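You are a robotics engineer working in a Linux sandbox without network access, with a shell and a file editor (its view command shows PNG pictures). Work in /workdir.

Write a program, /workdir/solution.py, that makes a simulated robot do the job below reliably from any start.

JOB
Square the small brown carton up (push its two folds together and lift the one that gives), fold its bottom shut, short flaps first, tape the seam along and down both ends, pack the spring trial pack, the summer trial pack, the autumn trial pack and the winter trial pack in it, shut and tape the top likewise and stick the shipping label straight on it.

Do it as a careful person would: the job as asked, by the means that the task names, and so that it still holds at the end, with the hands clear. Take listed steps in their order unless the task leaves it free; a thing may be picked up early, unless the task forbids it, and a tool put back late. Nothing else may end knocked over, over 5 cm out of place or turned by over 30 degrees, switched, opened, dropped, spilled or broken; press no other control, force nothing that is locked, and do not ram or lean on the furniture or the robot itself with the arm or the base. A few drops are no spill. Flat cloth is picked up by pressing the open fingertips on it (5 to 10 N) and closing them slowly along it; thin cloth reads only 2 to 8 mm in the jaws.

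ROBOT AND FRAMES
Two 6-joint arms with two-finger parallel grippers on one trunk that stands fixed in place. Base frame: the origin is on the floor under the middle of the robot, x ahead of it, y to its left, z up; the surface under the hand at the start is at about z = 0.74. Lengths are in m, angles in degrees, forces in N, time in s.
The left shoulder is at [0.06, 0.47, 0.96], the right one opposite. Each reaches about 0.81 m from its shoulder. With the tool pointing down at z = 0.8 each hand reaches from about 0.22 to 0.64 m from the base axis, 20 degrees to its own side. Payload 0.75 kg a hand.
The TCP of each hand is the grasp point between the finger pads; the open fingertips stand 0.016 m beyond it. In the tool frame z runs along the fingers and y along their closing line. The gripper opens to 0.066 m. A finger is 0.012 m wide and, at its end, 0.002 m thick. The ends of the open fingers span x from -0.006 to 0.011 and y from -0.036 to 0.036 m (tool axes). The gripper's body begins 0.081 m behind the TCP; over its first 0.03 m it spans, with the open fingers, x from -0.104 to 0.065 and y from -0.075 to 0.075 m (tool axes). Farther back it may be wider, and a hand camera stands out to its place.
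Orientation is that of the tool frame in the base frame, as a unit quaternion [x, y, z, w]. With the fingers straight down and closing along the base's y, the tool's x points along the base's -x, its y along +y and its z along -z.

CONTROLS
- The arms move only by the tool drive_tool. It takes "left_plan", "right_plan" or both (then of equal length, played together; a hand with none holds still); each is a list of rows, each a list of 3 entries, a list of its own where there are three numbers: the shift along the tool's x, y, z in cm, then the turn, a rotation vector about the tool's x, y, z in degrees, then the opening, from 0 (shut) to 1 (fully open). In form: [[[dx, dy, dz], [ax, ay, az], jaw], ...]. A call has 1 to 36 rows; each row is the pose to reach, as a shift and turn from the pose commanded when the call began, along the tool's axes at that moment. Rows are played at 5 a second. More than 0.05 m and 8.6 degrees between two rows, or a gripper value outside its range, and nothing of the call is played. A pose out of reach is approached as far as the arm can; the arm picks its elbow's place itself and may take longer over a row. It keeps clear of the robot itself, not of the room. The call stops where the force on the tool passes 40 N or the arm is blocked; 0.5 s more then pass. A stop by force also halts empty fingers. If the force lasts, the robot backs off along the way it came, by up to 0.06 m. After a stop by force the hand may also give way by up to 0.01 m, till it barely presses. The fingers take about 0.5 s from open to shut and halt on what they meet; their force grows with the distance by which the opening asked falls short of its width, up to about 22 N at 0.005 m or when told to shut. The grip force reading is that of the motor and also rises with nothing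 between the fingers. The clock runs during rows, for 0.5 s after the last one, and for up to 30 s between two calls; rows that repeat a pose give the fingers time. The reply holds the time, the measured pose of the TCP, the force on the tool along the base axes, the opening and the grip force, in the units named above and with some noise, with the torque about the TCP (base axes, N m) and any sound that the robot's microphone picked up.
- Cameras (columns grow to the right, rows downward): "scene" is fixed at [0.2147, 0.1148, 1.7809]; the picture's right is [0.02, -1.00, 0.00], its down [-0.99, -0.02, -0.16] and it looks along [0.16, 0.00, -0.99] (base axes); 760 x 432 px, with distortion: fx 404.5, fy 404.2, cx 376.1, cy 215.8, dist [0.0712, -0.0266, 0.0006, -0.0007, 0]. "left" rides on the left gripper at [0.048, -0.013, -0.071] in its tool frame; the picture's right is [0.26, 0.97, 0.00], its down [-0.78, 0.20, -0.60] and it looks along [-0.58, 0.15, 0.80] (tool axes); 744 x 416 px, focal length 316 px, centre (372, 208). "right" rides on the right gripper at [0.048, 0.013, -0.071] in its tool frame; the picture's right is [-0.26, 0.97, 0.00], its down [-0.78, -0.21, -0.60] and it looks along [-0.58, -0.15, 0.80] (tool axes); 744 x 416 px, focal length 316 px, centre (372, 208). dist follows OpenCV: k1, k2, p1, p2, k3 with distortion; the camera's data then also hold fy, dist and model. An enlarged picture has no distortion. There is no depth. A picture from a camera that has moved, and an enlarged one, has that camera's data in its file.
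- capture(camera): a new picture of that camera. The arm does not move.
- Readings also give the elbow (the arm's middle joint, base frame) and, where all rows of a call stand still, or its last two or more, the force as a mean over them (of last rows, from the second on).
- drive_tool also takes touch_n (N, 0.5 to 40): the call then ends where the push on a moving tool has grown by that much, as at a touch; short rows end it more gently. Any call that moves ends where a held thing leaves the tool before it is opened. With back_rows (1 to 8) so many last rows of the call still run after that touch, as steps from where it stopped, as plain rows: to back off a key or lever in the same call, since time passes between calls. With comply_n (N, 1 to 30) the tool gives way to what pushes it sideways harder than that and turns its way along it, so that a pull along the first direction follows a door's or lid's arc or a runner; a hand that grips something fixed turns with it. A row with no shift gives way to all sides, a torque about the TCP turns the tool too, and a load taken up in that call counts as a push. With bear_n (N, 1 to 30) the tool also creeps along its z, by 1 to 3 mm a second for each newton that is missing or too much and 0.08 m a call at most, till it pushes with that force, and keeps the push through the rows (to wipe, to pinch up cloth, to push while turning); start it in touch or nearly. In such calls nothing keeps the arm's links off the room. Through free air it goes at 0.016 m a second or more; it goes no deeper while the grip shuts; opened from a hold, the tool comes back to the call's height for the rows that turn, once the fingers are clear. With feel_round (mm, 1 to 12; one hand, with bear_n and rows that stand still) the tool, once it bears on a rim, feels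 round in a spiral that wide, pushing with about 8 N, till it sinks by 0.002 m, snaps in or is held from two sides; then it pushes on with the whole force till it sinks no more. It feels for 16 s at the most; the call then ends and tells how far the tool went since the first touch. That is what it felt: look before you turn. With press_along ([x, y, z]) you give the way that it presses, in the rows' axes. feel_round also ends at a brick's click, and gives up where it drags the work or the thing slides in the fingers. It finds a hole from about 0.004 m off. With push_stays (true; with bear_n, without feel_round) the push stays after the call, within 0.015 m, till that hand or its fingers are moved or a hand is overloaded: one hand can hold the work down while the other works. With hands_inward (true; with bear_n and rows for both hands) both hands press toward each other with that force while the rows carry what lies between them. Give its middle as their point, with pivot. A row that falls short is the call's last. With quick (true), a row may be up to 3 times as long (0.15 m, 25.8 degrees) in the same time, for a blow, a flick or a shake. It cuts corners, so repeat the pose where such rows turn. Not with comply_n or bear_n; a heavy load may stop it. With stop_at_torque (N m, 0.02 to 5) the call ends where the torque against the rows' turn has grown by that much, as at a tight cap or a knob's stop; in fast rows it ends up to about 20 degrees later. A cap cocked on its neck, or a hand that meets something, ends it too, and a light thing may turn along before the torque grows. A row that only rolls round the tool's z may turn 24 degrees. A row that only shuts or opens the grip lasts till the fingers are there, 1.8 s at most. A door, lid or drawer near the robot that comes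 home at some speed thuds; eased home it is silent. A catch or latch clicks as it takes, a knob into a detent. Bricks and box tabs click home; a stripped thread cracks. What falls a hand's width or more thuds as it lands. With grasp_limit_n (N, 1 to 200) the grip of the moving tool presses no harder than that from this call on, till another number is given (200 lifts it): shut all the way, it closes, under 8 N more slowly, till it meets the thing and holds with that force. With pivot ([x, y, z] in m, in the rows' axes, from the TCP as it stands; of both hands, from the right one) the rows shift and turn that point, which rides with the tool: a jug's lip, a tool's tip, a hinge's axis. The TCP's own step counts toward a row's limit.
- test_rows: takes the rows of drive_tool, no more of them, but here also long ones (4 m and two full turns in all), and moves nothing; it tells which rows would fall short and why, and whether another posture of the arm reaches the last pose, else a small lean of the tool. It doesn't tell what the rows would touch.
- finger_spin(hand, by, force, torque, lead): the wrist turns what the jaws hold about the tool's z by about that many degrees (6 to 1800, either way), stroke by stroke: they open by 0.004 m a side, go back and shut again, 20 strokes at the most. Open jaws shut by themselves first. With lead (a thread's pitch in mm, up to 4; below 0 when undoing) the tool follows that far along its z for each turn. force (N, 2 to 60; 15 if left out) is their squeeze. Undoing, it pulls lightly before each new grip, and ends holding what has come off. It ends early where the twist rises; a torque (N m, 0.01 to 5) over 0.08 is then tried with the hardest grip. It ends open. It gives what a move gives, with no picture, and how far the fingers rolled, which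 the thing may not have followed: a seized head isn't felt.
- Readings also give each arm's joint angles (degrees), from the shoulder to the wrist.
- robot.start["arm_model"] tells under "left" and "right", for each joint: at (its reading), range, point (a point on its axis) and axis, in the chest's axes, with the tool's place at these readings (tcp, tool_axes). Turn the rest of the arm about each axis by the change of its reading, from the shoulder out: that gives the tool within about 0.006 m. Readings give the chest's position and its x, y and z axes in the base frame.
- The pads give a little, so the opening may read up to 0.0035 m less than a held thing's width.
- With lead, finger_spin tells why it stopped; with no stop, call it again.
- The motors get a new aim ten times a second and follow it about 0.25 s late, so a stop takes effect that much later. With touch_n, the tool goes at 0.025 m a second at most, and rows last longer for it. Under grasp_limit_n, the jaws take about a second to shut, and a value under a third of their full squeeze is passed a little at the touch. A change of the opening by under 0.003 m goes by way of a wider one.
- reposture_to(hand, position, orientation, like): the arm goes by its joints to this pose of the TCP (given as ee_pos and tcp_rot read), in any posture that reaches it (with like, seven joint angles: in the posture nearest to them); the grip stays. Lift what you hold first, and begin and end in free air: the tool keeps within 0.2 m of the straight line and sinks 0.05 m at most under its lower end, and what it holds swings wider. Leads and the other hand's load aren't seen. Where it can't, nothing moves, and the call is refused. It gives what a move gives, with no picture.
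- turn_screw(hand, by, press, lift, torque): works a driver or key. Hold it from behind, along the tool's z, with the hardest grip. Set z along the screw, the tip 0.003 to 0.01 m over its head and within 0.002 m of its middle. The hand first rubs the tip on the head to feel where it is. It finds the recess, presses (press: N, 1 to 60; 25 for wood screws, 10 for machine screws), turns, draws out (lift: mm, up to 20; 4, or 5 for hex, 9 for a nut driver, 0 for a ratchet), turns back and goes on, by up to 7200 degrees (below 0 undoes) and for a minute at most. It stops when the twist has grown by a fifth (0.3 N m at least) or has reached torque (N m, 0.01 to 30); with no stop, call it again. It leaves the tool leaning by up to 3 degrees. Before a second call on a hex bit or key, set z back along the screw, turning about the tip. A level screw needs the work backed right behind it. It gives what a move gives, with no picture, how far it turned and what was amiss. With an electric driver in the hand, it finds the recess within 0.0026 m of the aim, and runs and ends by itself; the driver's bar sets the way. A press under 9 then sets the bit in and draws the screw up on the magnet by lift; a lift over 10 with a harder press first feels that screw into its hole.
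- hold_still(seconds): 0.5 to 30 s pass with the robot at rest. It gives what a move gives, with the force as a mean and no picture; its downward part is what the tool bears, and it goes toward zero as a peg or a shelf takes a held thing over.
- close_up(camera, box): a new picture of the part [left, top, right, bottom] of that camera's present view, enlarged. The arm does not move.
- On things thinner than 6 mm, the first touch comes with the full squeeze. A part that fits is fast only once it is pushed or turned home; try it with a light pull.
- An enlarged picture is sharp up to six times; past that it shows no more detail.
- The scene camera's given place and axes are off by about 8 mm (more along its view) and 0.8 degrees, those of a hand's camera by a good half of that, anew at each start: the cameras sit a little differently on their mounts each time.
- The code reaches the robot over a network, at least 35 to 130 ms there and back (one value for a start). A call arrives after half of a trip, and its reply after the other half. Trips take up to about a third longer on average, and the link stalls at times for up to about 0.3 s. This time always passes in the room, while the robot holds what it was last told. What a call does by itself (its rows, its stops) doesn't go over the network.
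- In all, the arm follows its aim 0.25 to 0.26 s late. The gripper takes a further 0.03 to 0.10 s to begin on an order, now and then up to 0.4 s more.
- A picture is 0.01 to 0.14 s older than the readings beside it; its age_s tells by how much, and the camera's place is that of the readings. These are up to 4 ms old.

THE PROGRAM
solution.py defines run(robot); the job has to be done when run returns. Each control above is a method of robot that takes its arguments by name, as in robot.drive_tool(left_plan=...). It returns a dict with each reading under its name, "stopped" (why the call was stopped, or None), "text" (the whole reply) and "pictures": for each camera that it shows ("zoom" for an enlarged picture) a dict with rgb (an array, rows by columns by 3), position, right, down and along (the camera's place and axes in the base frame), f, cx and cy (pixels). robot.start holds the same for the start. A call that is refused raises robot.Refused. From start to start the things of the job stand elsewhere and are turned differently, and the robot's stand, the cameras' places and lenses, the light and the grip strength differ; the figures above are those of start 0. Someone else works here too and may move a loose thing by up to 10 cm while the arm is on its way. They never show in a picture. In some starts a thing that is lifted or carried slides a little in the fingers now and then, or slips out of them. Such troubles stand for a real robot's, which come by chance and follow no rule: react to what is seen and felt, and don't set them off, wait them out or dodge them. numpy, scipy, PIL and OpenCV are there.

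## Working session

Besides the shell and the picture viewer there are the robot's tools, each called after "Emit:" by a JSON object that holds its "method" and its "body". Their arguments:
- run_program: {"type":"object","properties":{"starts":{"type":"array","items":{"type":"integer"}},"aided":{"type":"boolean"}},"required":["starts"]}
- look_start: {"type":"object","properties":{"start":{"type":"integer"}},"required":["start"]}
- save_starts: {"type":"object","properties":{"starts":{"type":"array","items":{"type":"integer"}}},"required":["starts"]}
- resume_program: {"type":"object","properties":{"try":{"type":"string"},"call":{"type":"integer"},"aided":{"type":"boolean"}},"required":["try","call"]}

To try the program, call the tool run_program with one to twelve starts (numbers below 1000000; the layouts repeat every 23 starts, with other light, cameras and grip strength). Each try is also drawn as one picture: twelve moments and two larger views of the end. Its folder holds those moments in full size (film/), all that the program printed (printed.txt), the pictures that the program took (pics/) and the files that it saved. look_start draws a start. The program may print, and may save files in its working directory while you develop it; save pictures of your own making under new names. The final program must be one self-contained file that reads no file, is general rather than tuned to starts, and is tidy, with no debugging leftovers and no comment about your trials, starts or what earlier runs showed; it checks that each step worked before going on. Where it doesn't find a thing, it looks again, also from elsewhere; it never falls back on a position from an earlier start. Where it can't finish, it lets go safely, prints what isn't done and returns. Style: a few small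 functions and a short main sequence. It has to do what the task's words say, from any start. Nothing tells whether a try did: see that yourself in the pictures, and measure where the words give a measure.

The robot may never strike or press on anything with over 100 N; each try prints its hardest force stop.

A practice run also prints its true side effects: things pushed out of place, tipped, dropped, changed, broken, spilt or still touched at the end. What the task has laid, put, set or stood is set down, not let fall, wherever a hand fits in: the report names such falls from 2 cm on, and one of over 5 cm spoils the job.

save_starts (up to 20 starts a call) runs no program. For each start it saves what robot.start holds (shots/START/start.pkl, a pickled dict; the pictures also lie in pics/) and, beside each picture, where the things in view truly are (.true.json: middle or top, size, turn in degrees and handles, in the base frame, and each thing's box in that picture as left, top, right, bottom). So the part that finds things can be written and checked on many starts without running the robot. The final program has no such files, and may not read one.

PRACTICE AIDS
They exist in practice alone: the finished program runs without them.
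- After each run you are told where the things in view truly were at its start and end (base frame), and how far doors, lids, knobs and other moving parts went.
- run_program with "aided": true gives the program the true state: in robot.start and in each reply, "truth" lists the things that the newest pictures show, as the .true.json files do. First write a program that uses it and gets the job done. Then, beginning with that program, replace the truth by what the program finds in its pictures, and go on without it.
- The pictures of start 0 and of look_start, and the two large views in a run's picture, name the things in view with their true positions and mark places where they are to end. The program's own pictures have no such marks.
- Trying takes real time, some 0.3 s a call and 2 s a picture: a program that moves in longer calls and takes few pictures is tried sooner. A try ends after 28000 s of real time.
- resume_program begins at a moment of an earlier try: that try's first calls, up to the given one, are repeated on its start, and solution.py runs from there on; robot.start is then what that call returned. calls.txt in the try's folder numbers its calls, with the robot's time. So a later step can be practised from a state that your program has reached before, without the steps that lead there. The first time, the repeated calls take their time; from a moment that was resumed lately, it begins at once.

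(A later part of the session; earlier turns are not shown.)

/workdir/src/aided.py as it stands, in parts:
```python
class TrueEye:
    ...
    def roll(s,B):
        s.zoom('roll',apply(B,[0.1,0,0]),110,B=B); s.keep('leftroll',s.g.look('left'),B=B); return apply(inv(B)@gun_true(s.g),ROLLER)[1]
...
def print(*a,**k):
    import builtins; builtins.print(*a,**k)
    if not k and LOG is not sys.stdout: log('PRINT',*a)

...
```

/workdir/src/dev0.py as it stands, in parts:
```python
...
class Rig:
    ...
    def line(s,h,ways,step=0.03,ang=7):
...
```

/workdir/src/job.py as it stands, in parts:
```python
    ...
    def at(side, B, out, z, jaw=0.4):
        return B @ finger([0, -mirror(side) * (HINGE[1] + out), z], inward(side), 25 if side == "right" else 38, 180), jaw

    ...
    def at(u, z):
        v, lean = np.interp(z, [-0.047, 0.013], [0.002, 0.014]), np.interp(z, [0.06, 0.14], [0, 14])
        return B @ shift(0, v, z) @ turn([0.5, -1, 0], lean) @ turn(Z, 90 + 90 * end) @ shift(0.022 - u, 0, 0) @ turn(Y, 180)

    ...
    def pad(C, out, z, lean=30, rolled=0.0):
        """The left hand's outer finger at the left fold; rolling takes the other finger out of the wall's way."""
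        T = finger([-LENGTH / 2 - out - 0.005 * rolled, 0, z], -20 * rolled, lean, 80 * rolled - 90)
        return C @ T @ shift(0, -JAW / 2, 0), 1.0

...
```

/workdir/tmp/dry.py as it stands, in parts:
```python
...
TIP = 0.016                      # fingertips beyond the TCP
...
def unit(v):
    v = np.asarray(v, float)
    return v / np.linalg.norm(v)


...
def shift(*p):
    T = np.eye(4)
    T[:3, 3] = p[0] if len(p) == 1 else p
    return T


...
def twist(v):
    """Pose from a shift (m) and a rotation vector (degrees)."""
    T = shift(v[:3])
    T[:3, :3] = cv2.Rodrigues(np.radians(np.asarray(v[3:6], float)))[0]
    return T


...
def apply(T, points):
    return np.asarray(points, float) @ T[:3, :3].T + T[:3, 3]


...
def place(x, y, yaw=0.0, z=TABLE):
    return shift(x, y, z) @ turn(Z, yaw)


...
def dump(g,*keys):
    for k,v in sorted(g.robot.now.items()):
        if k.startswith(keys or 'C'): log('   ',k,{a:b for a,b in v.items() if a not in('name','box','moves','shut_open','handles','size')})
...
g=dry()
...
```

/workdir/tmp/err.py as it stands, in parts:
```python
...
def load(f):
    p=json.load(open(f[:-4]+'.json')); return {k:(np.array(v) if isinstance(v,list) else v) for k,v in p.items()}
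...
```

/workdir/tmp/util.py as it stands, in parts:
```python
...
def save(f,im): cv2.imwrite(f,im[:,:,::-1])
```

```bash
cd /workdir; cat tmp/dm.py | head -30; python3 - <<'E'
import pickle,glob,cv2,numpy as np
ims=[]
for run,a,b in (('086_start16',500,546),('086_start1',230,276),('086_start21',335,380)):
    row=[]
    for f in sorted(glob.glob('runs/%s/data/*note*'%run)):
        n=int(f.split('/')[-1][:4])
        d=pickle.load(open(f,'rb'))
        if a<=n<=b and d['note'] in('beside','half','end','far wall'):
            im=cv2.imdecode(d['pic']['rgb'],1)[...,::-1]; im=cv2.resize(im,(400,228),interpolation=cv2.INTER_AREA).copy(); cv2.putText(im,'%s %d %s'%(run[9:],n,d['note']),(3,14),0,0.5,(0,255,255)); row.append(im)
    row=(row+[np.zeros((228,400,3),np.uint8)]*4)[:4]; ims.append(np.hstack(row))
cv2.imwrite('tmp/a.png',np.vstack(ims))
E
```

```text
# montage of recorded data pictures: dm.py run pattern cols width [first last]
import sys,glob,pickle,cv2,numpy as np,re
from PIL import Image
run,pat,cols,w=sys.argv[1],sys.argv[2],int(sys.argv[3]),int(sys.argv[4]); a,b=(int(sys.argv[5]),int(sys.argv[6])) if len(sys.argv)>5 else (0,9999)
ims=[]
for f in sorted(glob.glob('runs/%s*/data/*.pkl'%run)):
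    n=int(f.split('/')[-1][:4])
    if not re.search(pat,f.split('/')[-1]) or not a<=n<=b: continue
    d=pickle.load(open(f,'rb')); im=cv2.imdecode(d['pic']['rgb'],1); im=cv2.resize(im,(w,int(w*0.568)),interpolation=cv2.INTER_AREA)
    g=np.percentile(im,97); im=np.clip(im*(230/max(g,120)),0,255).astype(np.uint8)
    cv2.putText(im,'%s %d %s'%(f.split('/')[1][4:].replace('start',''),n,d.get('note',d['tag'])),(3,14),0,0.5,(255,255,0),1); ims.append(im)
while len(ims)%cols: ims.append(ims[0]*0)
Image.fromarray(np.vstack([np.hstack(ims[i:i+cols]) for i in range(0,len(ims),cols)])).save('tmp/a.png'); print(len(ims))
```

View /workdir/tmp/a.png

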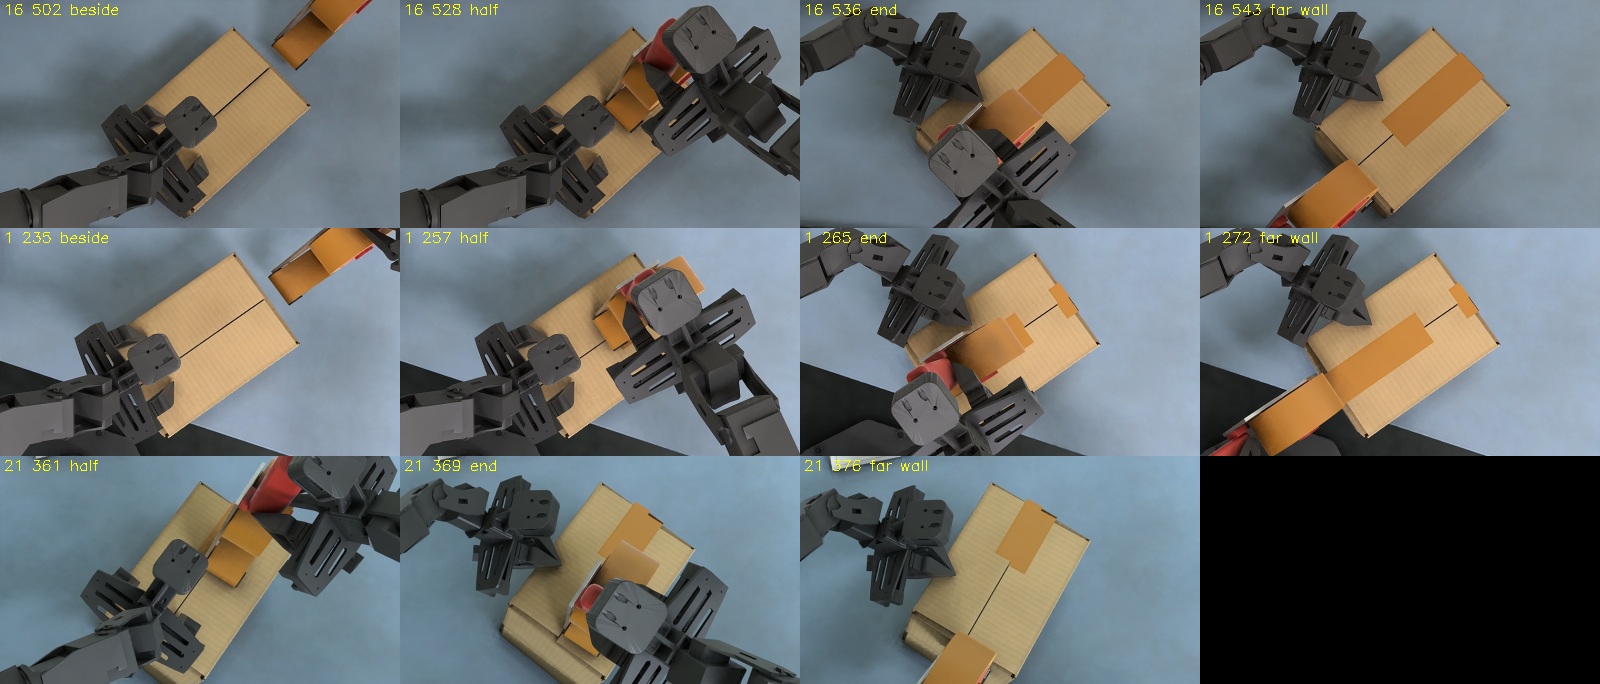

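```bash
cd /workdir
cat > tmp/lib.py <<'E'
import sys,os,glob,pickle,json
os.chdir('/workdir')
exec(''.join(open('src/%s.py'%n).read() for n in ('core','things','rig','eye','job') if os.path.exists('src/%s.py'%n)))
np.set_printoptions(precision=4, suppress=True, linewidth=200)
def log(*a): print(*a)
def load(f):
    d=pickle.load(open(f,'rb')); d['pic']=dict(d['pic']); d['pic']['rgb']=cv2.imdecode(d['pic']['rgb'],1); d['f']=f; d['n']=int(os.path.basename(f)[:4])
    for k in('position','right','down','along'): d['pic'][k]=np.array(d['pic'][k],float)
    return d
def files(run,pat='*'): return sorted(glob.glob('runs/%s/data/*%s*.pkl'%(run,pat)))
def proj(pic,P,E=np.eye(4)):
    """E: correction applied to the points (true base -> the camera's nominal world)"""
    d=apply(E,P)-pic['position']
    x=d@pic['right']/(d@pic['along']); y=d@pic['down']/(d@pic['along'])
    if 'dist' in pic:
        k1,k2,p1,p2,k3=pic['dist']; r2=x*x+y*y; s=1+k1*r2+k2*r2*r2+k3*r2**3
        x,y=x*s+2*p1*x*y+p2*(r2+2*x*x),y*s+p1*(r2+2*y*y)+2*p2*x*y
    return np.stack([pic['cx']+pic['f']*x,pic['cy']+pic.get('fy',pic['f'])*y],-1)
def rpose(last,s):
    T=shift(last[s+'_ee_pos']); T[:3,:3]=Rotation.from_quat(last[s+'_tcp_rot']).as_matrix(); return T
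def rq(last,s): return np.delete(np.array(last[s+'_joint angles'],float),2)
CUBE=np.array([[a,b,c] for a in(-.5,.5) for b in(-.5,.5) for c in(-.5,.5)])
def corr(v,c): return shift(c)@twist(v)@shift(-c)
def truecam(run,verbose=False):
    fn='runs/%s/truecam.npy'%run
    if os.path.exists(fn) and not verbose: return np.load(fn)
    obs=[]; seen=set()
    for f in files(run):
        d=pickle.load(open(f,'rb'))
        if 'hand' in d['tag'] or d['tag']=='leftroll': continue
        pic=dict(d['pic']); del pic['rgb']
        for k in('position','right','down','along'): pic[k]=np.array(pic[k],float)
        for n,t in d['now'].items():
            if 'box' in t and ('pack' in n or n in('shipping label','label feeder')) and t['tilt']==0 and t['centre'][2]<0.82 or (n in('C left wall','C back wall','C back top flap','C back bottom flap','C left top flap','C left bottom flap') and 'box' in t and t['centre'][2]<0.752 and False):
                key=(n,tuple(t['box']))
                if key in seen: continue
                seen.add(key); obs.append((pic,apply(place(*t['centre'][:2],t['yaw'],t['centre'][2]),CUBE*t['size']),np.array(t['box'],float),n))
    c=obs[0][0]['position']
    def res(v):
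        E=corr(v,c); r=[]
        for pic,P,b,n in obs:
            uv=proj(pic,P,E); e=(np.r_[uv.min(0),uv.max(0)]-b)/pic['f']*1000*np.linalg.norm(P[0]-c)
            e[(b<=1)|(b>=np.array([757,429,757,429]))]=0; r.append(e)
        return np.r_[np.concatenate(r),v[:3]/0.008,v[3:]/0.6]
    s=least_squares(res,np.zeros(6),loss='cauchy',f_scale=0.8,x_scale=[.01,.01,.01,1,1,1])
    if verbose: print(run,len(obs),s.x,'med',np.median(np.abs(s.fun)).round(2),'shift at table',(1000*(apply(corr(s.x,c),[0.38,0,0.85])-[0.38,0,0.85])).round(1),'cam',c)
    np.save(fn,corr(s.x,c)); return corr(s.x,c)
def montage(ims,cols,w=400,fn='tmp/a.png'):
    ims=[cv2.resize(i,(w,int(w*ims[0].shape[0]/ims[0].shape[1])),interpolation=cv2.INTER_AREA) for i in ims]
    while len(ims)%cols: ims.append(ims[0]*0)
    cv2.imwrite(fn,np.vstack([np.hstack(ims[i:i+cols]) for i in range(0,len(ims),cols)])[...,::-1])
E
cat > tmp/c1.py <<'E'
exec(open('/workdir/tmp/lib.py').read())
for r in sorted(glob.glob('runs/086_*')): truecam(r[5:],True)
ims=[]
for run in ('086_start16','086_start4'):
  E=truecam(run)
  for f in files(run,'calleft')+files(run,'calright'):
    d=load(f); s=d['tag'][3:]; T=rpose(d['last'],s); im=d['pic']['rgb'].copy(); p=proj(d['pic'],apply(T,[[0,0,TIP],[0,0,-0.03]]),E)
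    cv2.line(im,tuple(p[0].astype(int)),tuple(p[1].astype(int)),(255,0,0),1); u,v=np.clip(p[0].astype(int),[80,80],[680,352]); ims.append(im[v-80:v+80,u-80:u+80])
montage(ims,10,150)
E
python3 tmp/c1.py
```

```text
Traceback (most recent call last):
  File "/workdir/tmp/c1.py", line 2, in <module>
    for r in sorted(glob.glob('runs/086_*')): truecam(r[5:],True)
                                              ~~~~~~~^^^^^^^^^^^^
  File "<string>", line 38, in truecam
IndexError: list index out of range
```

View /workdir/tmp/a.png

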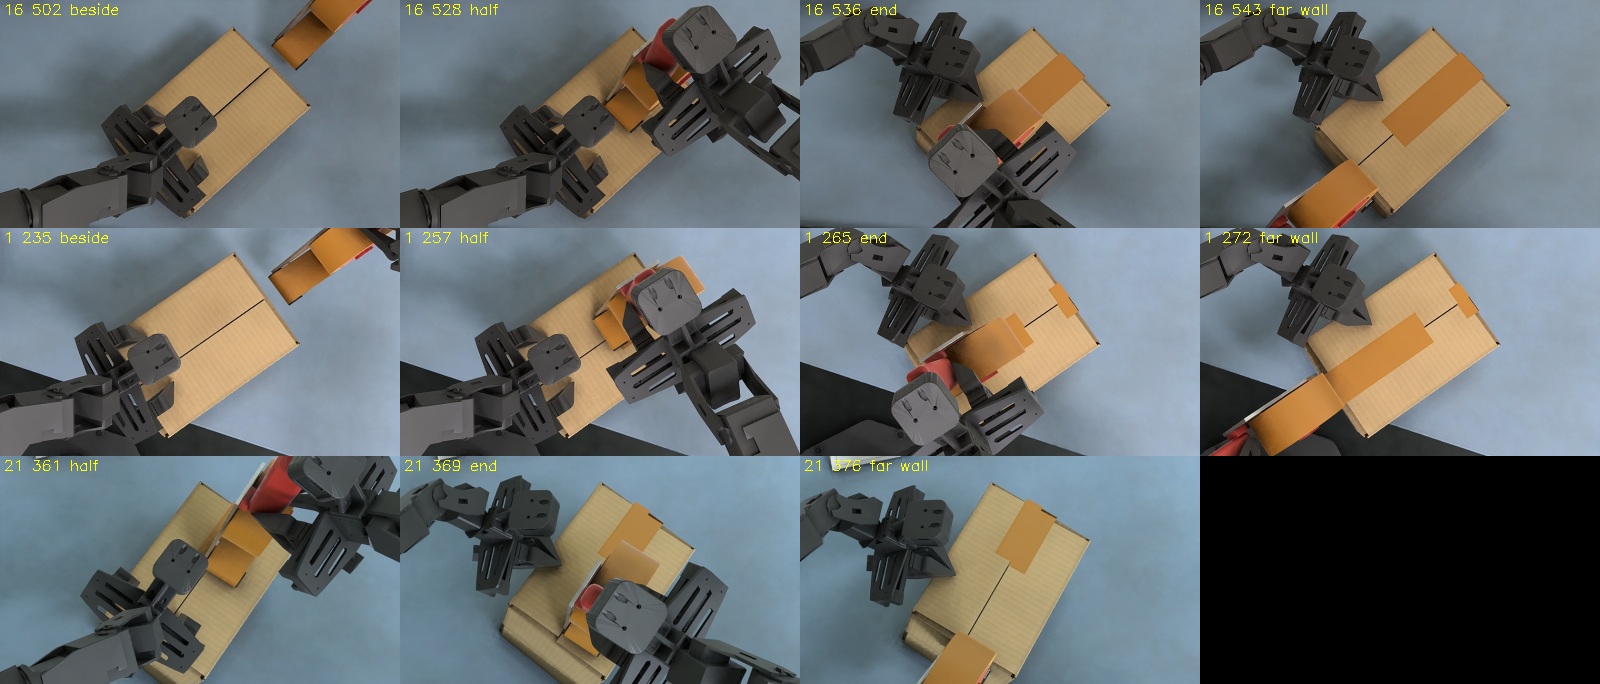

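```bash
cd /workdir; ls runs/086_start16/pics | head -8; python3 - <<'E'
s=open('/workdir/tmp/lib.py').read()
old=s[s.index("    obs=[]; seen=set()"):s.index("    c=obs[0][0]['position']")]
new='''    obs=[]; k=run.split('start')[1]
    pic=json.load(open('shots/%s/pics/000_scene.json'%k))
    for a in('position','right','down','along'): pic[a]=np.array(pic[a],float)
    for t in json.load(open('shots/%s/pics/000_scene.true.json'%k))['things']:
        if 'box' in t and len(t['size'])==3 and t.get('tilt',0)<=2 and t['name'] not in('red tape gun','leaflet'):
            obs.append((pic,apply(place(*t['centre'][:2],t['yaw'],t['centre'][2]),CUBE*t['size']),np.array(t['box'],float),t['name']))
'''
s=s.replace(old,new).replace("    np.save(fn,","    if verbose>1: print(np.c_[s.fun[:-6].reshape(-1,4).round(1)],[o[3] for o in obs])\n    np.save(fn,").replace("f_scale=0.8","f_scale=1.5")
open('/workdir/tmp/lib.py','w').write(s)
E
sed -i 's/^ims=\[\]/truecam("086_start16",2); ims=[]/' tmp/c1.py; python3 tmp/c1.py
```

```text
000_left.json
000_left.png
000_right.json
000_right.png
000_scene.json
000_scene.png
002_scene.json
002_scene.pngTraceback (most recent call last):
  File "/workdir/tmp/c1.py", line 2, in <module>
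    for r in sorted(glob.glob('runs/086_*')): truecam(r[5:],True)
                                              ~~~~~~~^^^^^^^^^^^^
  File "<string>", line 31, in truecam
KeyError: 'size'
```

```bash
cd /workdir; sed -i "s/len(t\['size'\])==3/len(t.get('size',''))==3/" tmp/lib.py; python3 tmp/c1.py; python3 -c "
import json
for t in json.load(open('shots/16/pics/000_scene.true.json'))['things'][5:9]: print(t)"
```

```text
086_start1 6 [ 0.001   0.0019 -0.0091  0.1023  0.015   0.11  ] med 0.51 shift at table [ 0.6  3.8 -9. ] cam [ 0.3076 -0.0402  1.8388]
086_start10 6 [-0.0029  0.0204 -0.0076  0.287  -0.7436  0.0677] med 0.78 shift at table [ 3.2 23.3 -0.9] cam [ 0.1455 -0.7208  1.3822]
086_start12 6 [-0.0002 -0.0016  0.0122 -0.0932 -0.7     0.373 ] med 0.61 shift at table [15.8 -0.7 18. ] cam [-0.0685  0.1335  2.0893]
086_start16 6 [-0.0058 -0.0043  0.0103 -0.6203  0.0195  0.5099] med 0.86 shift at table [ -6.  -12.2  10.3] cam [0.1585 0.007  1.7655]
086_start19 6 [-0.0005 -0.0032 -0.0013 -0.4008  0.2093 -0.4569] med 0.63 shift at table [ -2.9 -10.5  -2.5] cam [ 0.2589 -0.1078  1.7524]
086_start21 6 [-0.0054  0.0026 -0.0076  0.0238  0.2638 -0.0224] med 0.62 shift at table [-9.6  2.8 -8.8] cam [0.1243 0.1007 1.7647]
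086_start4 5 [-0.0119 -0.0083  0.0098  0.7757  0.0648  0.0548] med 0.62 shift at table [-13.2  -0.6  19.1] cam [ 0.2643 -0.6977  1.4096]
086_start8 6 [-0.0006 -0.0059 -0.0019 -0.0763  0.8206 -0.5202] med 1.02 shift at table [-11.9  -8.8  -4.8] cam [ 0.1935 -0.2445  1.7912]
086_start16 6 [-0.0058 -0.0043  0.0103 -0.6203  0.0195  0.5099] med 0.86 shift at table [ -6.  -12.2  10.3] cam [0.1585 0.007  1.7655]
[[  0.2  -0.7   0.4   0.1]
 [-28.7  -6.2  22.8   1.4]
 [ -1.7  -0.2  -2.2   1.1]
 [ -0.4  -1.4   0.9  -0.4]
 [  1.2   0.9   0.1   0.7]
 [ -4.   -1.1   0.3  11.4]] ['spring trial pack', 'summer trial pack', 'autumn trial pack', 'winter trial pack', 'shipping label', 'label feeder']
{'name': 'shipping label', 'centre': [0.615, 0.195, 0.815], 'size': [0.076, 0.114, 0.0], 'yaw': -99.0, 'tilt': 0, 'foot_top_z': [0.814, 0.816], 'box': [300, 96, 342, 144]}
{'name': 'small brown carton left wall', 'centre': [0.364, -0.067, 0.748], 'moves': 'turns', 'axis': [-1.0, 0.06, 0.0], 'pivot': [0.359, -0.142, 0.749], 'now': 2.0, 'shut_open': [90.0, 0.0], 'box': [386, 210, 451, 255]}
{'name': 'small brown carton left bottom flap', 'centre': [0.279, -0.062, 0.748], 'handles': [[0.248, -0.084, 0.749]], 'moves': 'turns', 'axis': [-0.06, -1.0, 0.03], 'pivot': [0.317, -0.064, 0.748], 'now': 0.0, 'shut_open': [90.0, 0.0], 'box': [383, 246, 446, 286]}
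{'name': 'small brown carton front bottom flap', 'centre': [0.273, -0.096, 0.742], 'handles': [[0.245, -0.059, 0.742]], 'moves': 'turns', 'axis': [0.06, 1.0, 0.0], 'pivot': [0.311, -0.099, 0.742], 'now': 0.0, 'shut_open': [90.0, 0.0], 'box': [383, 257, 471, 292]}
```

View /workdir/tmp/a.png

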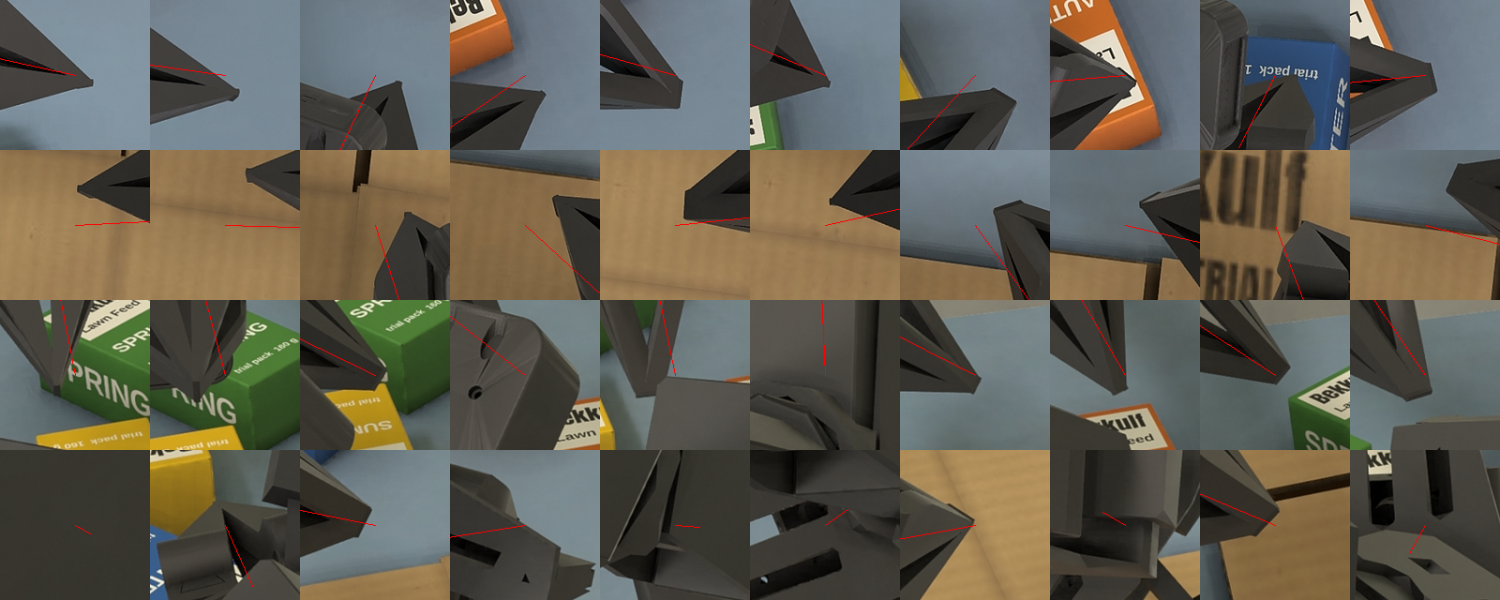

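```bash
cd /workdir; cat > tmp/c2.py <<'E'
exec(open('/workdir/tmp/lib.py').read())
def wedge(a=0.0135,b=0.0155,L=0.03): return np.array([[sx*x,sy*y,z] for sx in(-1,1) for sy in(-1,1) for x,y,z in((0.006,0.002,TIP),(a,b,TIP-L))])
def findtip(pic,T,W=wedge()):
    im=cv2.GaussianBlur(pic['rgb'].astype(np.float32),(0,0),1.2); g=np.log(im.mean(2)+1.2*np.ptp(im,axis=2)+8)
    P=proj(pic,apply(T,W)); t=proj(pic,apply(T,[0,0,TIP])); mm=pic['f']/np.linalg.norm(T[:3,3]-pic['position'])/1000
    hull=cv2.convexHull(P.astype(np.float32),returnPoints=False)[:,0]; c=P.mean(0); pts=[]
    for i,j in zip(hull,np.roll(hull,-1)):
        if W[i,2]<0 and W[j,2]<0: continue
        e=P[j]-P[i]; n=unit([e[1],-e[0]]); n*=np.sign(n@(P[i]-c)); L=np.linalg.norm(e)/mm
        for s in (np.arange(max(1,int(L*2)))+.5)/max(1,int(L*2)):
            p=P[i]+s*e; pts.append((*p,*n,np.exp(-np.linalg.norm(p-t)/mm/18)))
    pts=np.array(pts); R=int(32*mm); best=None
    gx=cv2.Sobel(g,cv2.CV_32F,1,0)*mm/4; gy=cv2.Sobel(g,cv2.CV_32F,0,1)*mm/4; m=np.hypot(gx,gy)+0.25; gx/=m; gy/=m
    K=np.zeros((2,)+g.shape,np.float32); u=np.clip(np.round(pts[:,:2]).astype(int),0,[g.shape[1]-1,g.shape[0]-1])
    for k in(0,1): np.add.at(K[k],(u[:,1],u[:,0]),pts[:,2+k]*pts[:,4]/pts[:,4].sum())
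    x0,y0=u.min(0); x1,y1=u.max(0)+1
    S=sum(cv2.matchTemplate(np.pad(G,R)[y0:y1+2*R,x0:x1+2*R],k[y0:y1,x0:x1],cv2.TM_CCORR) for G,k in zip((gx,gy),K))
    S=cv2.GaussianBlur(S,(0,0),1); iy,ix=np.unravel_index(S.argmax(),S.shape); d=np.array([ix-R,iy-R])
    return t+d,S.max(),P[hull]+d
if __name__=='__main__':
  obs={}; ims=[]
  for r in sorted(glob.glob('runs/086_*')):
    run=r[5:]; obs[run]=[]
    for f in files(run,'calleft')+files(run,'calright'):
        d=load(f); s=d['tag'][3:]; T=rpose(d['last'],s); p,sc,H=findtip(d['pic'],T); im=d['pic']['rgb'].copy()
        cv2.polylines(im,[H.round().astype(np.int32)],True,(255,0,0),1); u,v=np.clip(p.astype(int),[70,70],[680,352]); im=im[v-70:v+70,u-70:u+70].copy(); cv2.putText(im,'%.2f'%sc,(2,14),0,.55,(255,255,0),2)
        if run[9:] in('16','8','10'): ims.append(im)
        del d['pic']['rgb']; obs[run].append((s,rq(d['last'],s),T,d['pic'],p,sc))
    print(run,np.array([o[5] for o in obs[run]]).round(2))
  pickle.dump(obs,open('tmp/calobs.pkl','wb')); montage(ims,10,140)
E
python3 tmp/c2.py
```

```text
Traceback (most recent call last):
  File "/workdir/tmp/c2.py", line 25, in <module>
    d=load(f); s=d['tag'][3:]; T=rpose(d['last'],s); p,sc,H=findtip(d['pic'],T); im=d['pic']['rgb'].copy()
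                                                            ~~~~~~~^^^^^^^^^^^^
  File "/workdir/tmp/c2.py", line 17, in findtip
    S=sum(cv2.matchTemplate(np.pad(G,R)[y0:y1+2*R,x0:x1+2*R],k[y0:y1,x0:x1],cv2.TM_CCORR) for G,k in zip((gx,gy),K))
  File "/workdir/tmp/c2.py", line 17, in <genexpr>
    S=sum(cv2.matchTemplate(np.pad(G,R)[y0:y1+2*R,x0:x1+2*R],k[y0:y1,x0:x1],cv2.TM_CCORR) for G,k in zip((gx,gy),K))
          ~~~~~~~~~~~~~~~~~^^^^^^^^^^^^^^^^^^^^^^^^^^^^^^^^^^^^^^^^^^^^^^^^^^^^^^^^^^^^^^
cv2.error: OpenCV(4.12.0) /io/opencv/modules/imgproc/src/templmatch.cpp:1168: error: (-215:Assertion failed) (depth == CV_8U || depth == CV_32F) && type == _templ.type() && _img.dims() <= 2 in function 'matchTemplate'
```

View /workdir/tmp/a.png

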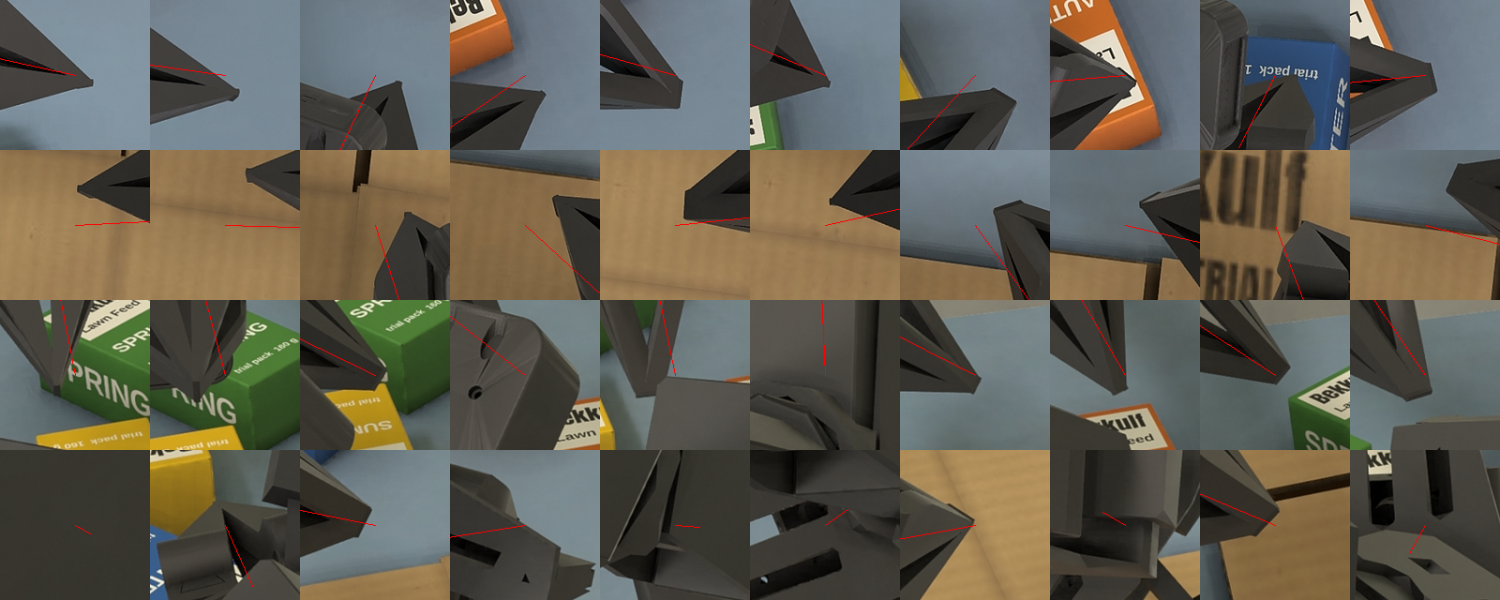

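```bash
cd /workdir; ls; wc -l src/*.py; cat b.sh; cat bx.sh; cat d.sh; cat src/core.py
```

```text
__pycache__
b.sh
bx.sh
d.sh
l.sh
pics
runs
shots
solution.py
src
start0
tmp
   96 src/aided.py
  190 src/core.py
  161 src/dev.py
   78 src/dev0.py
  771 src/job.py
  114 src/rig.py
   16 src/things.py
 1426 total
#!/bin/bash
# build solution.py for an experiment: b.sh 'job(robot,...)'
cd /workdir; rm -f tmp/counter; cat src/core.py src/things.py src/rig.py $(ls src/eye.py 2>/dev/null) src/job.py src/dev.py src/aided.py > solution.py; printf "def run(robot):\n    $1\n" >> solution.py; python3 -m py_compile solution.py && date
#!/bin/bash
# build with an extra experiment file: bx.sh file 'call'
cd /workdir; rm -f tmp/counter; cat src/core.py src/things.py src/rig.py $(ls src/eye.py 2>/dev/null) src/job.py src/dev.py src/aided.py $1 > solution.py; printf "def run(robot):\n    $2\n" >> solution.py; python3 -m py_compile solution.py && date
#!/bin/bash
cd /workdir; cat src/core.py src/things.py src/rig.py $(ls src/eye.py 2>/dev/null) src/job.py src/dev.py > tmp/dry.py; echo "$1" >> tmp/dry.py; python3 tmp/dry.py
import re

import cv2
import numpy as np
from scipy.optimize import least_squares
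from scipy.spatial.transform import Rotation

SIDES = ("left", "right")
TABLE = 0.74
TIP = 0.016                      # fingertips beyond the TCP
JAW = 0.066                      # widest opening
LIMITS = np.array([[-175, 175], [-104, 70], [2, 178], [-175, 175], [-105, 126], [-175, 175]], float)
UPPER, CRANK, FORE, HAND = 0.3059, 11.23, 0.3, 0.2
X, Y, Z = np.eye(3)
STIFF = np.radians([68, 320, 300, 120, 200, 1000])       # of the joints, in N m per degree
EASY = np.array([0, 0, 90, 0, 60, 0.0])


class Failed(Exception):
    """A step of the job cannot be done."""


class Stopped(Failed):
    """A move has ended early."""


class Slipped(Failed):
    """What a hand carried has left it."""


# ---------------------------------------------------------------- geometry

def unit(v):
    v = np.asarray(v, float)
    return v / np.linalg.norm(v)


def wrap(a, period=360.0):
    return (a + period / 2) % period - period / 2


def sind(a):
    return np.sin(np.radians(a))


def cosd(a):
    return np.cos(np.radians(a))


def heading(v):
    return float(np.degrees(np.arctan2(v[1], v[0])))


def shift(*p):
    T = np.eye(4)
    T[:3, 3] = p[0] if len(p) == 1 else p
    return T


def turn(axis, angle, about=(0, 0, 0)):
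    T = np.eye(4)
    T[:3, :3] = cv2.Rodrigues(unit(axis) * np.radians(angle))[0]
    T[:3, 3] = np.asarray(about, float) - T[:3, :3] @ about
    return T


def rotvec(T):
    return Rotation.from_matrix(T[:3, :3]).as_rotvec(degrees=True)


def twist(v):
    """Pose from a shift (m) and a rotation vector (degrees)."""
    T = shift(v[:3])
    T[:3, :3] = cv2.Rodrigues(np.radians(np.asarray(v[3:6], float)))[0]
    return T


def inv(T):
    return np.linalg.inv(T)


def apply(T, points):
    return np.asarray(points, float) @ T[:3, :3].T + T[:3, 3]


def tool(p, z, x=None, y=None):
    """Pose at p with its z axis along z and its x (or y) axis as near as may be to the one given."""
    z = unit(z)
    y = unit(np.cross(z, x)) if y is None else unit(np.cross(z, np.cross(y, z)))
    T = shift(p)
    T[:3, :3] = np.column_stack([np.cross(y, z), y, z])
    return T


def tip(p, z, x=None, y=None):
    """Like tool, but p is where the fingertips are."""
    return tool(p, z, x, y) @ shift(0, 0, -TIP)


def place(x, y, yaw=0.0, z=TABLE):
    return shift(x, y, z) @ turn(Z, yaw)


def lifted(T, height):
    return shift(0, 0, height) @ T


def close(A, B, distance, angle):
    return np.linalg.norm(A[:2, 3] - B[:2, 3]) < distance and abs(wrap(heading(A[:3, 0]) - heading(B[:3, 0]))) < angle


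# -------------------------------------------------------------- kinematics

def mirror(side):
    return 1.0 if side == "right" else -1.0


def shoulder(side):
    return np.array([0.06, -0.47 * mirror(side), 0.96])


def links(side, q):
    """Frames of the elbow, the wrist and the TCP for joint angles q."""
    s = mirror(side)
    elbow = shift(shoulder(side)) @ turn(Z, s * q[0]) @ turn(Y, q[1]) @ shift(UPPER * sind(CRANK), 0, UPPER * cosd(CRANK))
    wrist = elbow @ turn(Y, q[2] - 90) @ shift(FORE, 0, 0) @ turn(X, s * q[3]) @ turn(Y, q[4])
    return elbow, wrist, wrist @ turn(X, s * q[5]) @ shift(HAND, 0, 0) @ turn(Y, 90)


def joints(side, T, near):
    """Joint angles for the pose T that continue from the angles near; None if it is too far away."""
    s = mirror(side)
    w = T[:3, 3] - HAND * T[:3, 2] - shoulder(side)
    d = np.linalg.norm(w)
    if not 0.05 < d < UPPER + FORE - 0.002:
        return None
    yaw = heading(w)
    lean = heading([w[2], np.hypot(w[0], w[1])]) - np.degrees(np.arccos((UPPER**2 + d * d - FORE**2) / (2 * UPPER * d)))
    pitch = lean + 90 - np.degrees(np.arccos((UPPER**2 + FORE**2 - d * d) / (2 * UPPER * FORE)))
    M = turn(Y, -pitch) @ turn(Z, -yaw) @ T @ turn(Y, -90)
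    a, b, c = heading([-M[2, 0], M[1, 0]]), np.degrees(np.arccos(np.clip(M[0, 0], -1, 1))), heading([M[0, 2], M[0, 1]])
    options = [np.array([s * yaw, lean - CRANK, pitch + 90 - lean + CRANK,
                         near[3] + wrap(s * a + k - near[3]), -b if k else b, near[5] + wrap(s * c + k - near[5])])
               for k in (0, 180)]
    return min(options, key=lambda q: np.abs(q - near).sum())


def posture(side, T, flipped=False):
    """Joint angles for the pose T with the wrist bent the usual way, or the other way."""
    q = joints(side, T, np.zeros(6))
    if q is not None and (q[4] < 0) != flipped:
        q[3:] = wrap(q[3] + 180), -q[4], wrap(q[5] + 180)
    return q


def margin(q):
    """Degrees to the nearest joint limit."""
    return -99.0 if q is None else float(min((q - LIMITS[:, 0]).min(), (LIMITS[:, 1] - q).min()))


def give(side, q, force):
    """How far the aim has to lie beyond the TCP for the soft arm to exert this force."""
    p = links(side, q)[2][:3, 3]
    J = np.column_stack([links(side, q + d)[2][:3, 3] - p for d in 0.01 * np.eye(6)]) / 0.01
    return J @ (np.degrees(J).T @ force / STIFF)


def between(A, B, step, angle, count=None):
    """Poses from A (left out) to B: a straight line, the fingers swinging the shortest way while they roll."""
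    axis = np.cross(A[:3, 2], B[:3, 2])
    swing = heading([A[:3, 2] @ B[:3, 2], np.linalg.norm(axis)])
    axis = axis if swing > 1e-6 else X
    roll = heading((turn(axis, swing) @ A)[:3, :3].T @ B[:3, 0])
    n = count or int(max(1, np.ceil(np.linalg.norm(B[:3, 3] - A[:3, 3]) / step), np.ceil(np.hypot(swing, roll) / angle)))
    poses = []
    for t in np.arange(1, n + 1) / n:
        T = turn(axis, swing * t) @ A @ turn(Z, roll * t)
        T[:3, 3] = A[:3, 3] + t * (B[:3, 3] - A[:3, 3])
        poses.append(T)
    return poses


def follow(side, poses, q):
    """The least margin to the joint limits along the poses, and the joint angles at their end."""
    worst = 99.0
    for T in poses:
        p = joints(side, T, q)
        worst = min(worst, margin(p))
        q = q if p is None else p
    return worst, q
```

```bash
cd /workdir; cat src/things.py src/rig.py
```

```text
# ------------------------------------------------------------------ things

LENGTH, WIDTH, HEIGHT, FLAP, BOARD = 0.22, 0.15, 0.101, 0.075, 0.0035
HINGE = (0.1118, 0.0768)               # from the carton's middle to the hinges of its short and its long flaps
UPRIGHT = place(0.34, 0, -90, TABLE + HEIGHT + 0.004)           # frames at the height of the upper hinges
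UPSIDE_DOWN = place(0.34, 0, -90, TABLE + HEIGHT + FLAP + 0.001)
OPEN, FOLDED, SHUT = "open", "folded", "shut"
PACKS = ("spring", "summer", "autumn", "winter")
PACK = np.array([0.052, 0.09, 0.04])
LABEL = (0.114, 0.076)
FEEDER = np.array([0.145, 0.125, 0.075])
BODY = np.array([[x, y * side, z] for side in (-1, 0, 1) for x, y, z in (                # corners of the gripper's body
    (0.015, 0.075, -0.068), (-0.015, 0.075, -0.068), (0.068, 0.03, -0.065), (0.045, 0.03, -0.05), (-0.104, 0.02, -0.09), (-0.06, 0.02, -0.09))])
HANDLE, ROLLER = np.array([-0.078, -0.024, 0]), np.array([0.106, -0.06, 0])     # from the middle of the gun's roll


# ------------------------------------------------------------------ motion

class Rig:
    """The robot, moved by poses in the base frame."""
    load = None

    def __init__(self, robot):
        self.robot = robot
        self.last = robot.start
        self.load = None
        self.aim = {s: self.pose(s) for s in SIDES}
        self.jaw = {s: float(np.clip(round(self.width(s) / JAW, 1), 0, 1)) for s in SIDES}

    def pose(self, side):
        T = shift(self.last[side + "_ee_pos"])
        T[:3, :3] = Rotation.from_quat(self.last[side + "_tcp_rot"]).as_matrix()
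        return T

    def angles(self, side):
        return np.delete(np.array(self.last[side + "_joint angles"], float), 2)

    def width(self, side):
        return self.last[side + "_gripper_width"]

    def force(self, side):
        return np.array(self.last[side + "_ft_force"])

    def legs(self, side, ways, step, angle):
        """Rows (pose, opening) for each of the ways; a way is a pose, an opening, both, or None to wait."""
        A, jaw, q, legs = self.aim[side], self.jaw[side], self.angles(side), []
        for way in ways:
            B, jaw = way if isinstance(way, tuple) else (A, jaw) if way is None else (A, way) if np.isscalar(way) else (way, jaw)
            poses = between(A, B, step, angle)
            worst, q = follow(side, poses, q)
            if worst < 0:
                self.warn(side, worst, B, q)
            legs.append((A, B, len(poses), jaw))
            A = B
        return legs

    def warn(self, *a):
        pass

    def move(self, left=None, right=None, step=0.03, angle=7.0, **options):
        """Take one or both hands through their ways, in step with each other. Returns False if stopped early."""
        plans = {s: w if isinstance(w, list) else [w] for s, w in zip(SIDES, (left, right)) if w is not None}
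        count = max(len(w) for w in plans.values())
        legs = {s: self.legs(s, w + [None] * (count - len(w)), step, angle) for s, w in plans.items()}
        rows = {s: [] for s in plans}
        for k in range(count):
            n = max(legs[s][k][2] for s in plans)
            for s in plans:
                A, B, _, jaw = legs[s][k]
                rows[s] += [(T, jaw) for T in between(A, B, step, angle, n)]
        total = len(next(iter(rows.values())))
        size = int(np.ceil(total / np.ceil(total / 36)))
        return all(self.play({s: r[k:k + size] for s, r in rows.items()}, options) for k in range(0, total, size))

    def go(self, side, *ways, **options):
        return self.move(**{side: list(ways)}, **options)

    def glide(self, jaw=None, rate=8.0, **goals):
        """Go through free air to a goal (pose, joint angles) for one or both hands, turning all joints evenly."""
        starts = {s: joints(s, self.aim[s], self.angles(s)) for s in goals}
        starts = {s: self.angles(s) if q is None else q for s, q in starts.items()}
        if any(margin(q) < 0 for _, q in goals.values()):
            raise Failed("a pose is out of reach")
        count = int(1 + max(np.abs(q - starts[s]).max() / rate for s, (_, q) in goals.items()))
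        paths = {s: [links(s, starts[s] + (q - starts[s]) * k / count)[2] for k in range(1, count)] + [T] for s, (T, q) in goals.items()}
        self.move(**{s: [(T, self.jaw[s] if jaw is None else jaw) for T in path] for s, path in paths.items()}, step=0.045, angle=8.3)

    def fly(self, left=None, right=None, jaw=None):
        self.glide(jaw, **{s: (T, posture(s, T)) for s, T in zip(SIDES, (left, right)) if T is not None})

    def play(self, rows, options):
        plans = {}
        for s, r in rows.items():
            steps = [(inv(self.aim[s]) @ T, jaw) for T, jaw in r]
            plans[s + "_plan"] = [[(100 * D[:3, 3]).tolist(), rotvec(D).tolist(), float(jaw)] for D, jaw in steps]
        self.last = self.robot.drive_tool(**plans, **options)
        text, why = self.last["text"], self.last["stopped"]
        stopped, before = "out of reach" in text or why, dict(self.aim)
        for s, r in rows.items():
            self.aim[s], self.jaw[s] = self.reached(s, r) if stopped else r[-1]
        if stopped and "row's line" not in text:
            self.aim.update({s: self.pose(s) for s in (SIDES if why else rows)})
        if why and "held thing left" in why:
            if self.load and "(%s hand" % self.load[0] in why:
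                load, self.load = self.load[1], None
                raise Slipped(load + " has slipped out of the fingers")
            done = int(re.search(r"row (\d+)", why).group(1))
            return self.move(**{s: rows[s][done - 1:] or rows[s][-1:] if s in rows else before[s] for s in SIDES}, **options)
        if stopped and not options.get("touch_n"):
            raise Stopped(why or "a pose is out of reach")
        return not stopped

    def reached(self, side, rows):
        """The point of the rows' path nearest to where the tool stopped."""
        now, A, near = self.pose(side), self.aim[side], []
        for B, jaw in rows:
            near += [(T, jaw) for T in [A] + between(A, B, 0.001, 0.5)]
            A = B
        return min(near, key=lambda r: np.linalg.norm(r[0][:3, 3] - now[:3, 3]) + 0.002 * np.linalg.norm(rotvec(inv(r[0]) @ now)))

    def look(self, camera):
        return self.robot.capture(camera=camera)["pictures"][camera]

    def repose(self, side, T, q):
        """Go to a pose by the joints, ending in the posture nearest to the joint angles q."""
        self.last = self.robot.reposture_to(hand=side, position=T[:3, 3].tolist(), like=np.insert(q, 2, 0).tolist(),
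                                            orientation=Rotation.from_matrix(T[:3, :3]).as_quat().tolist())
        self.aim[side] = T
```

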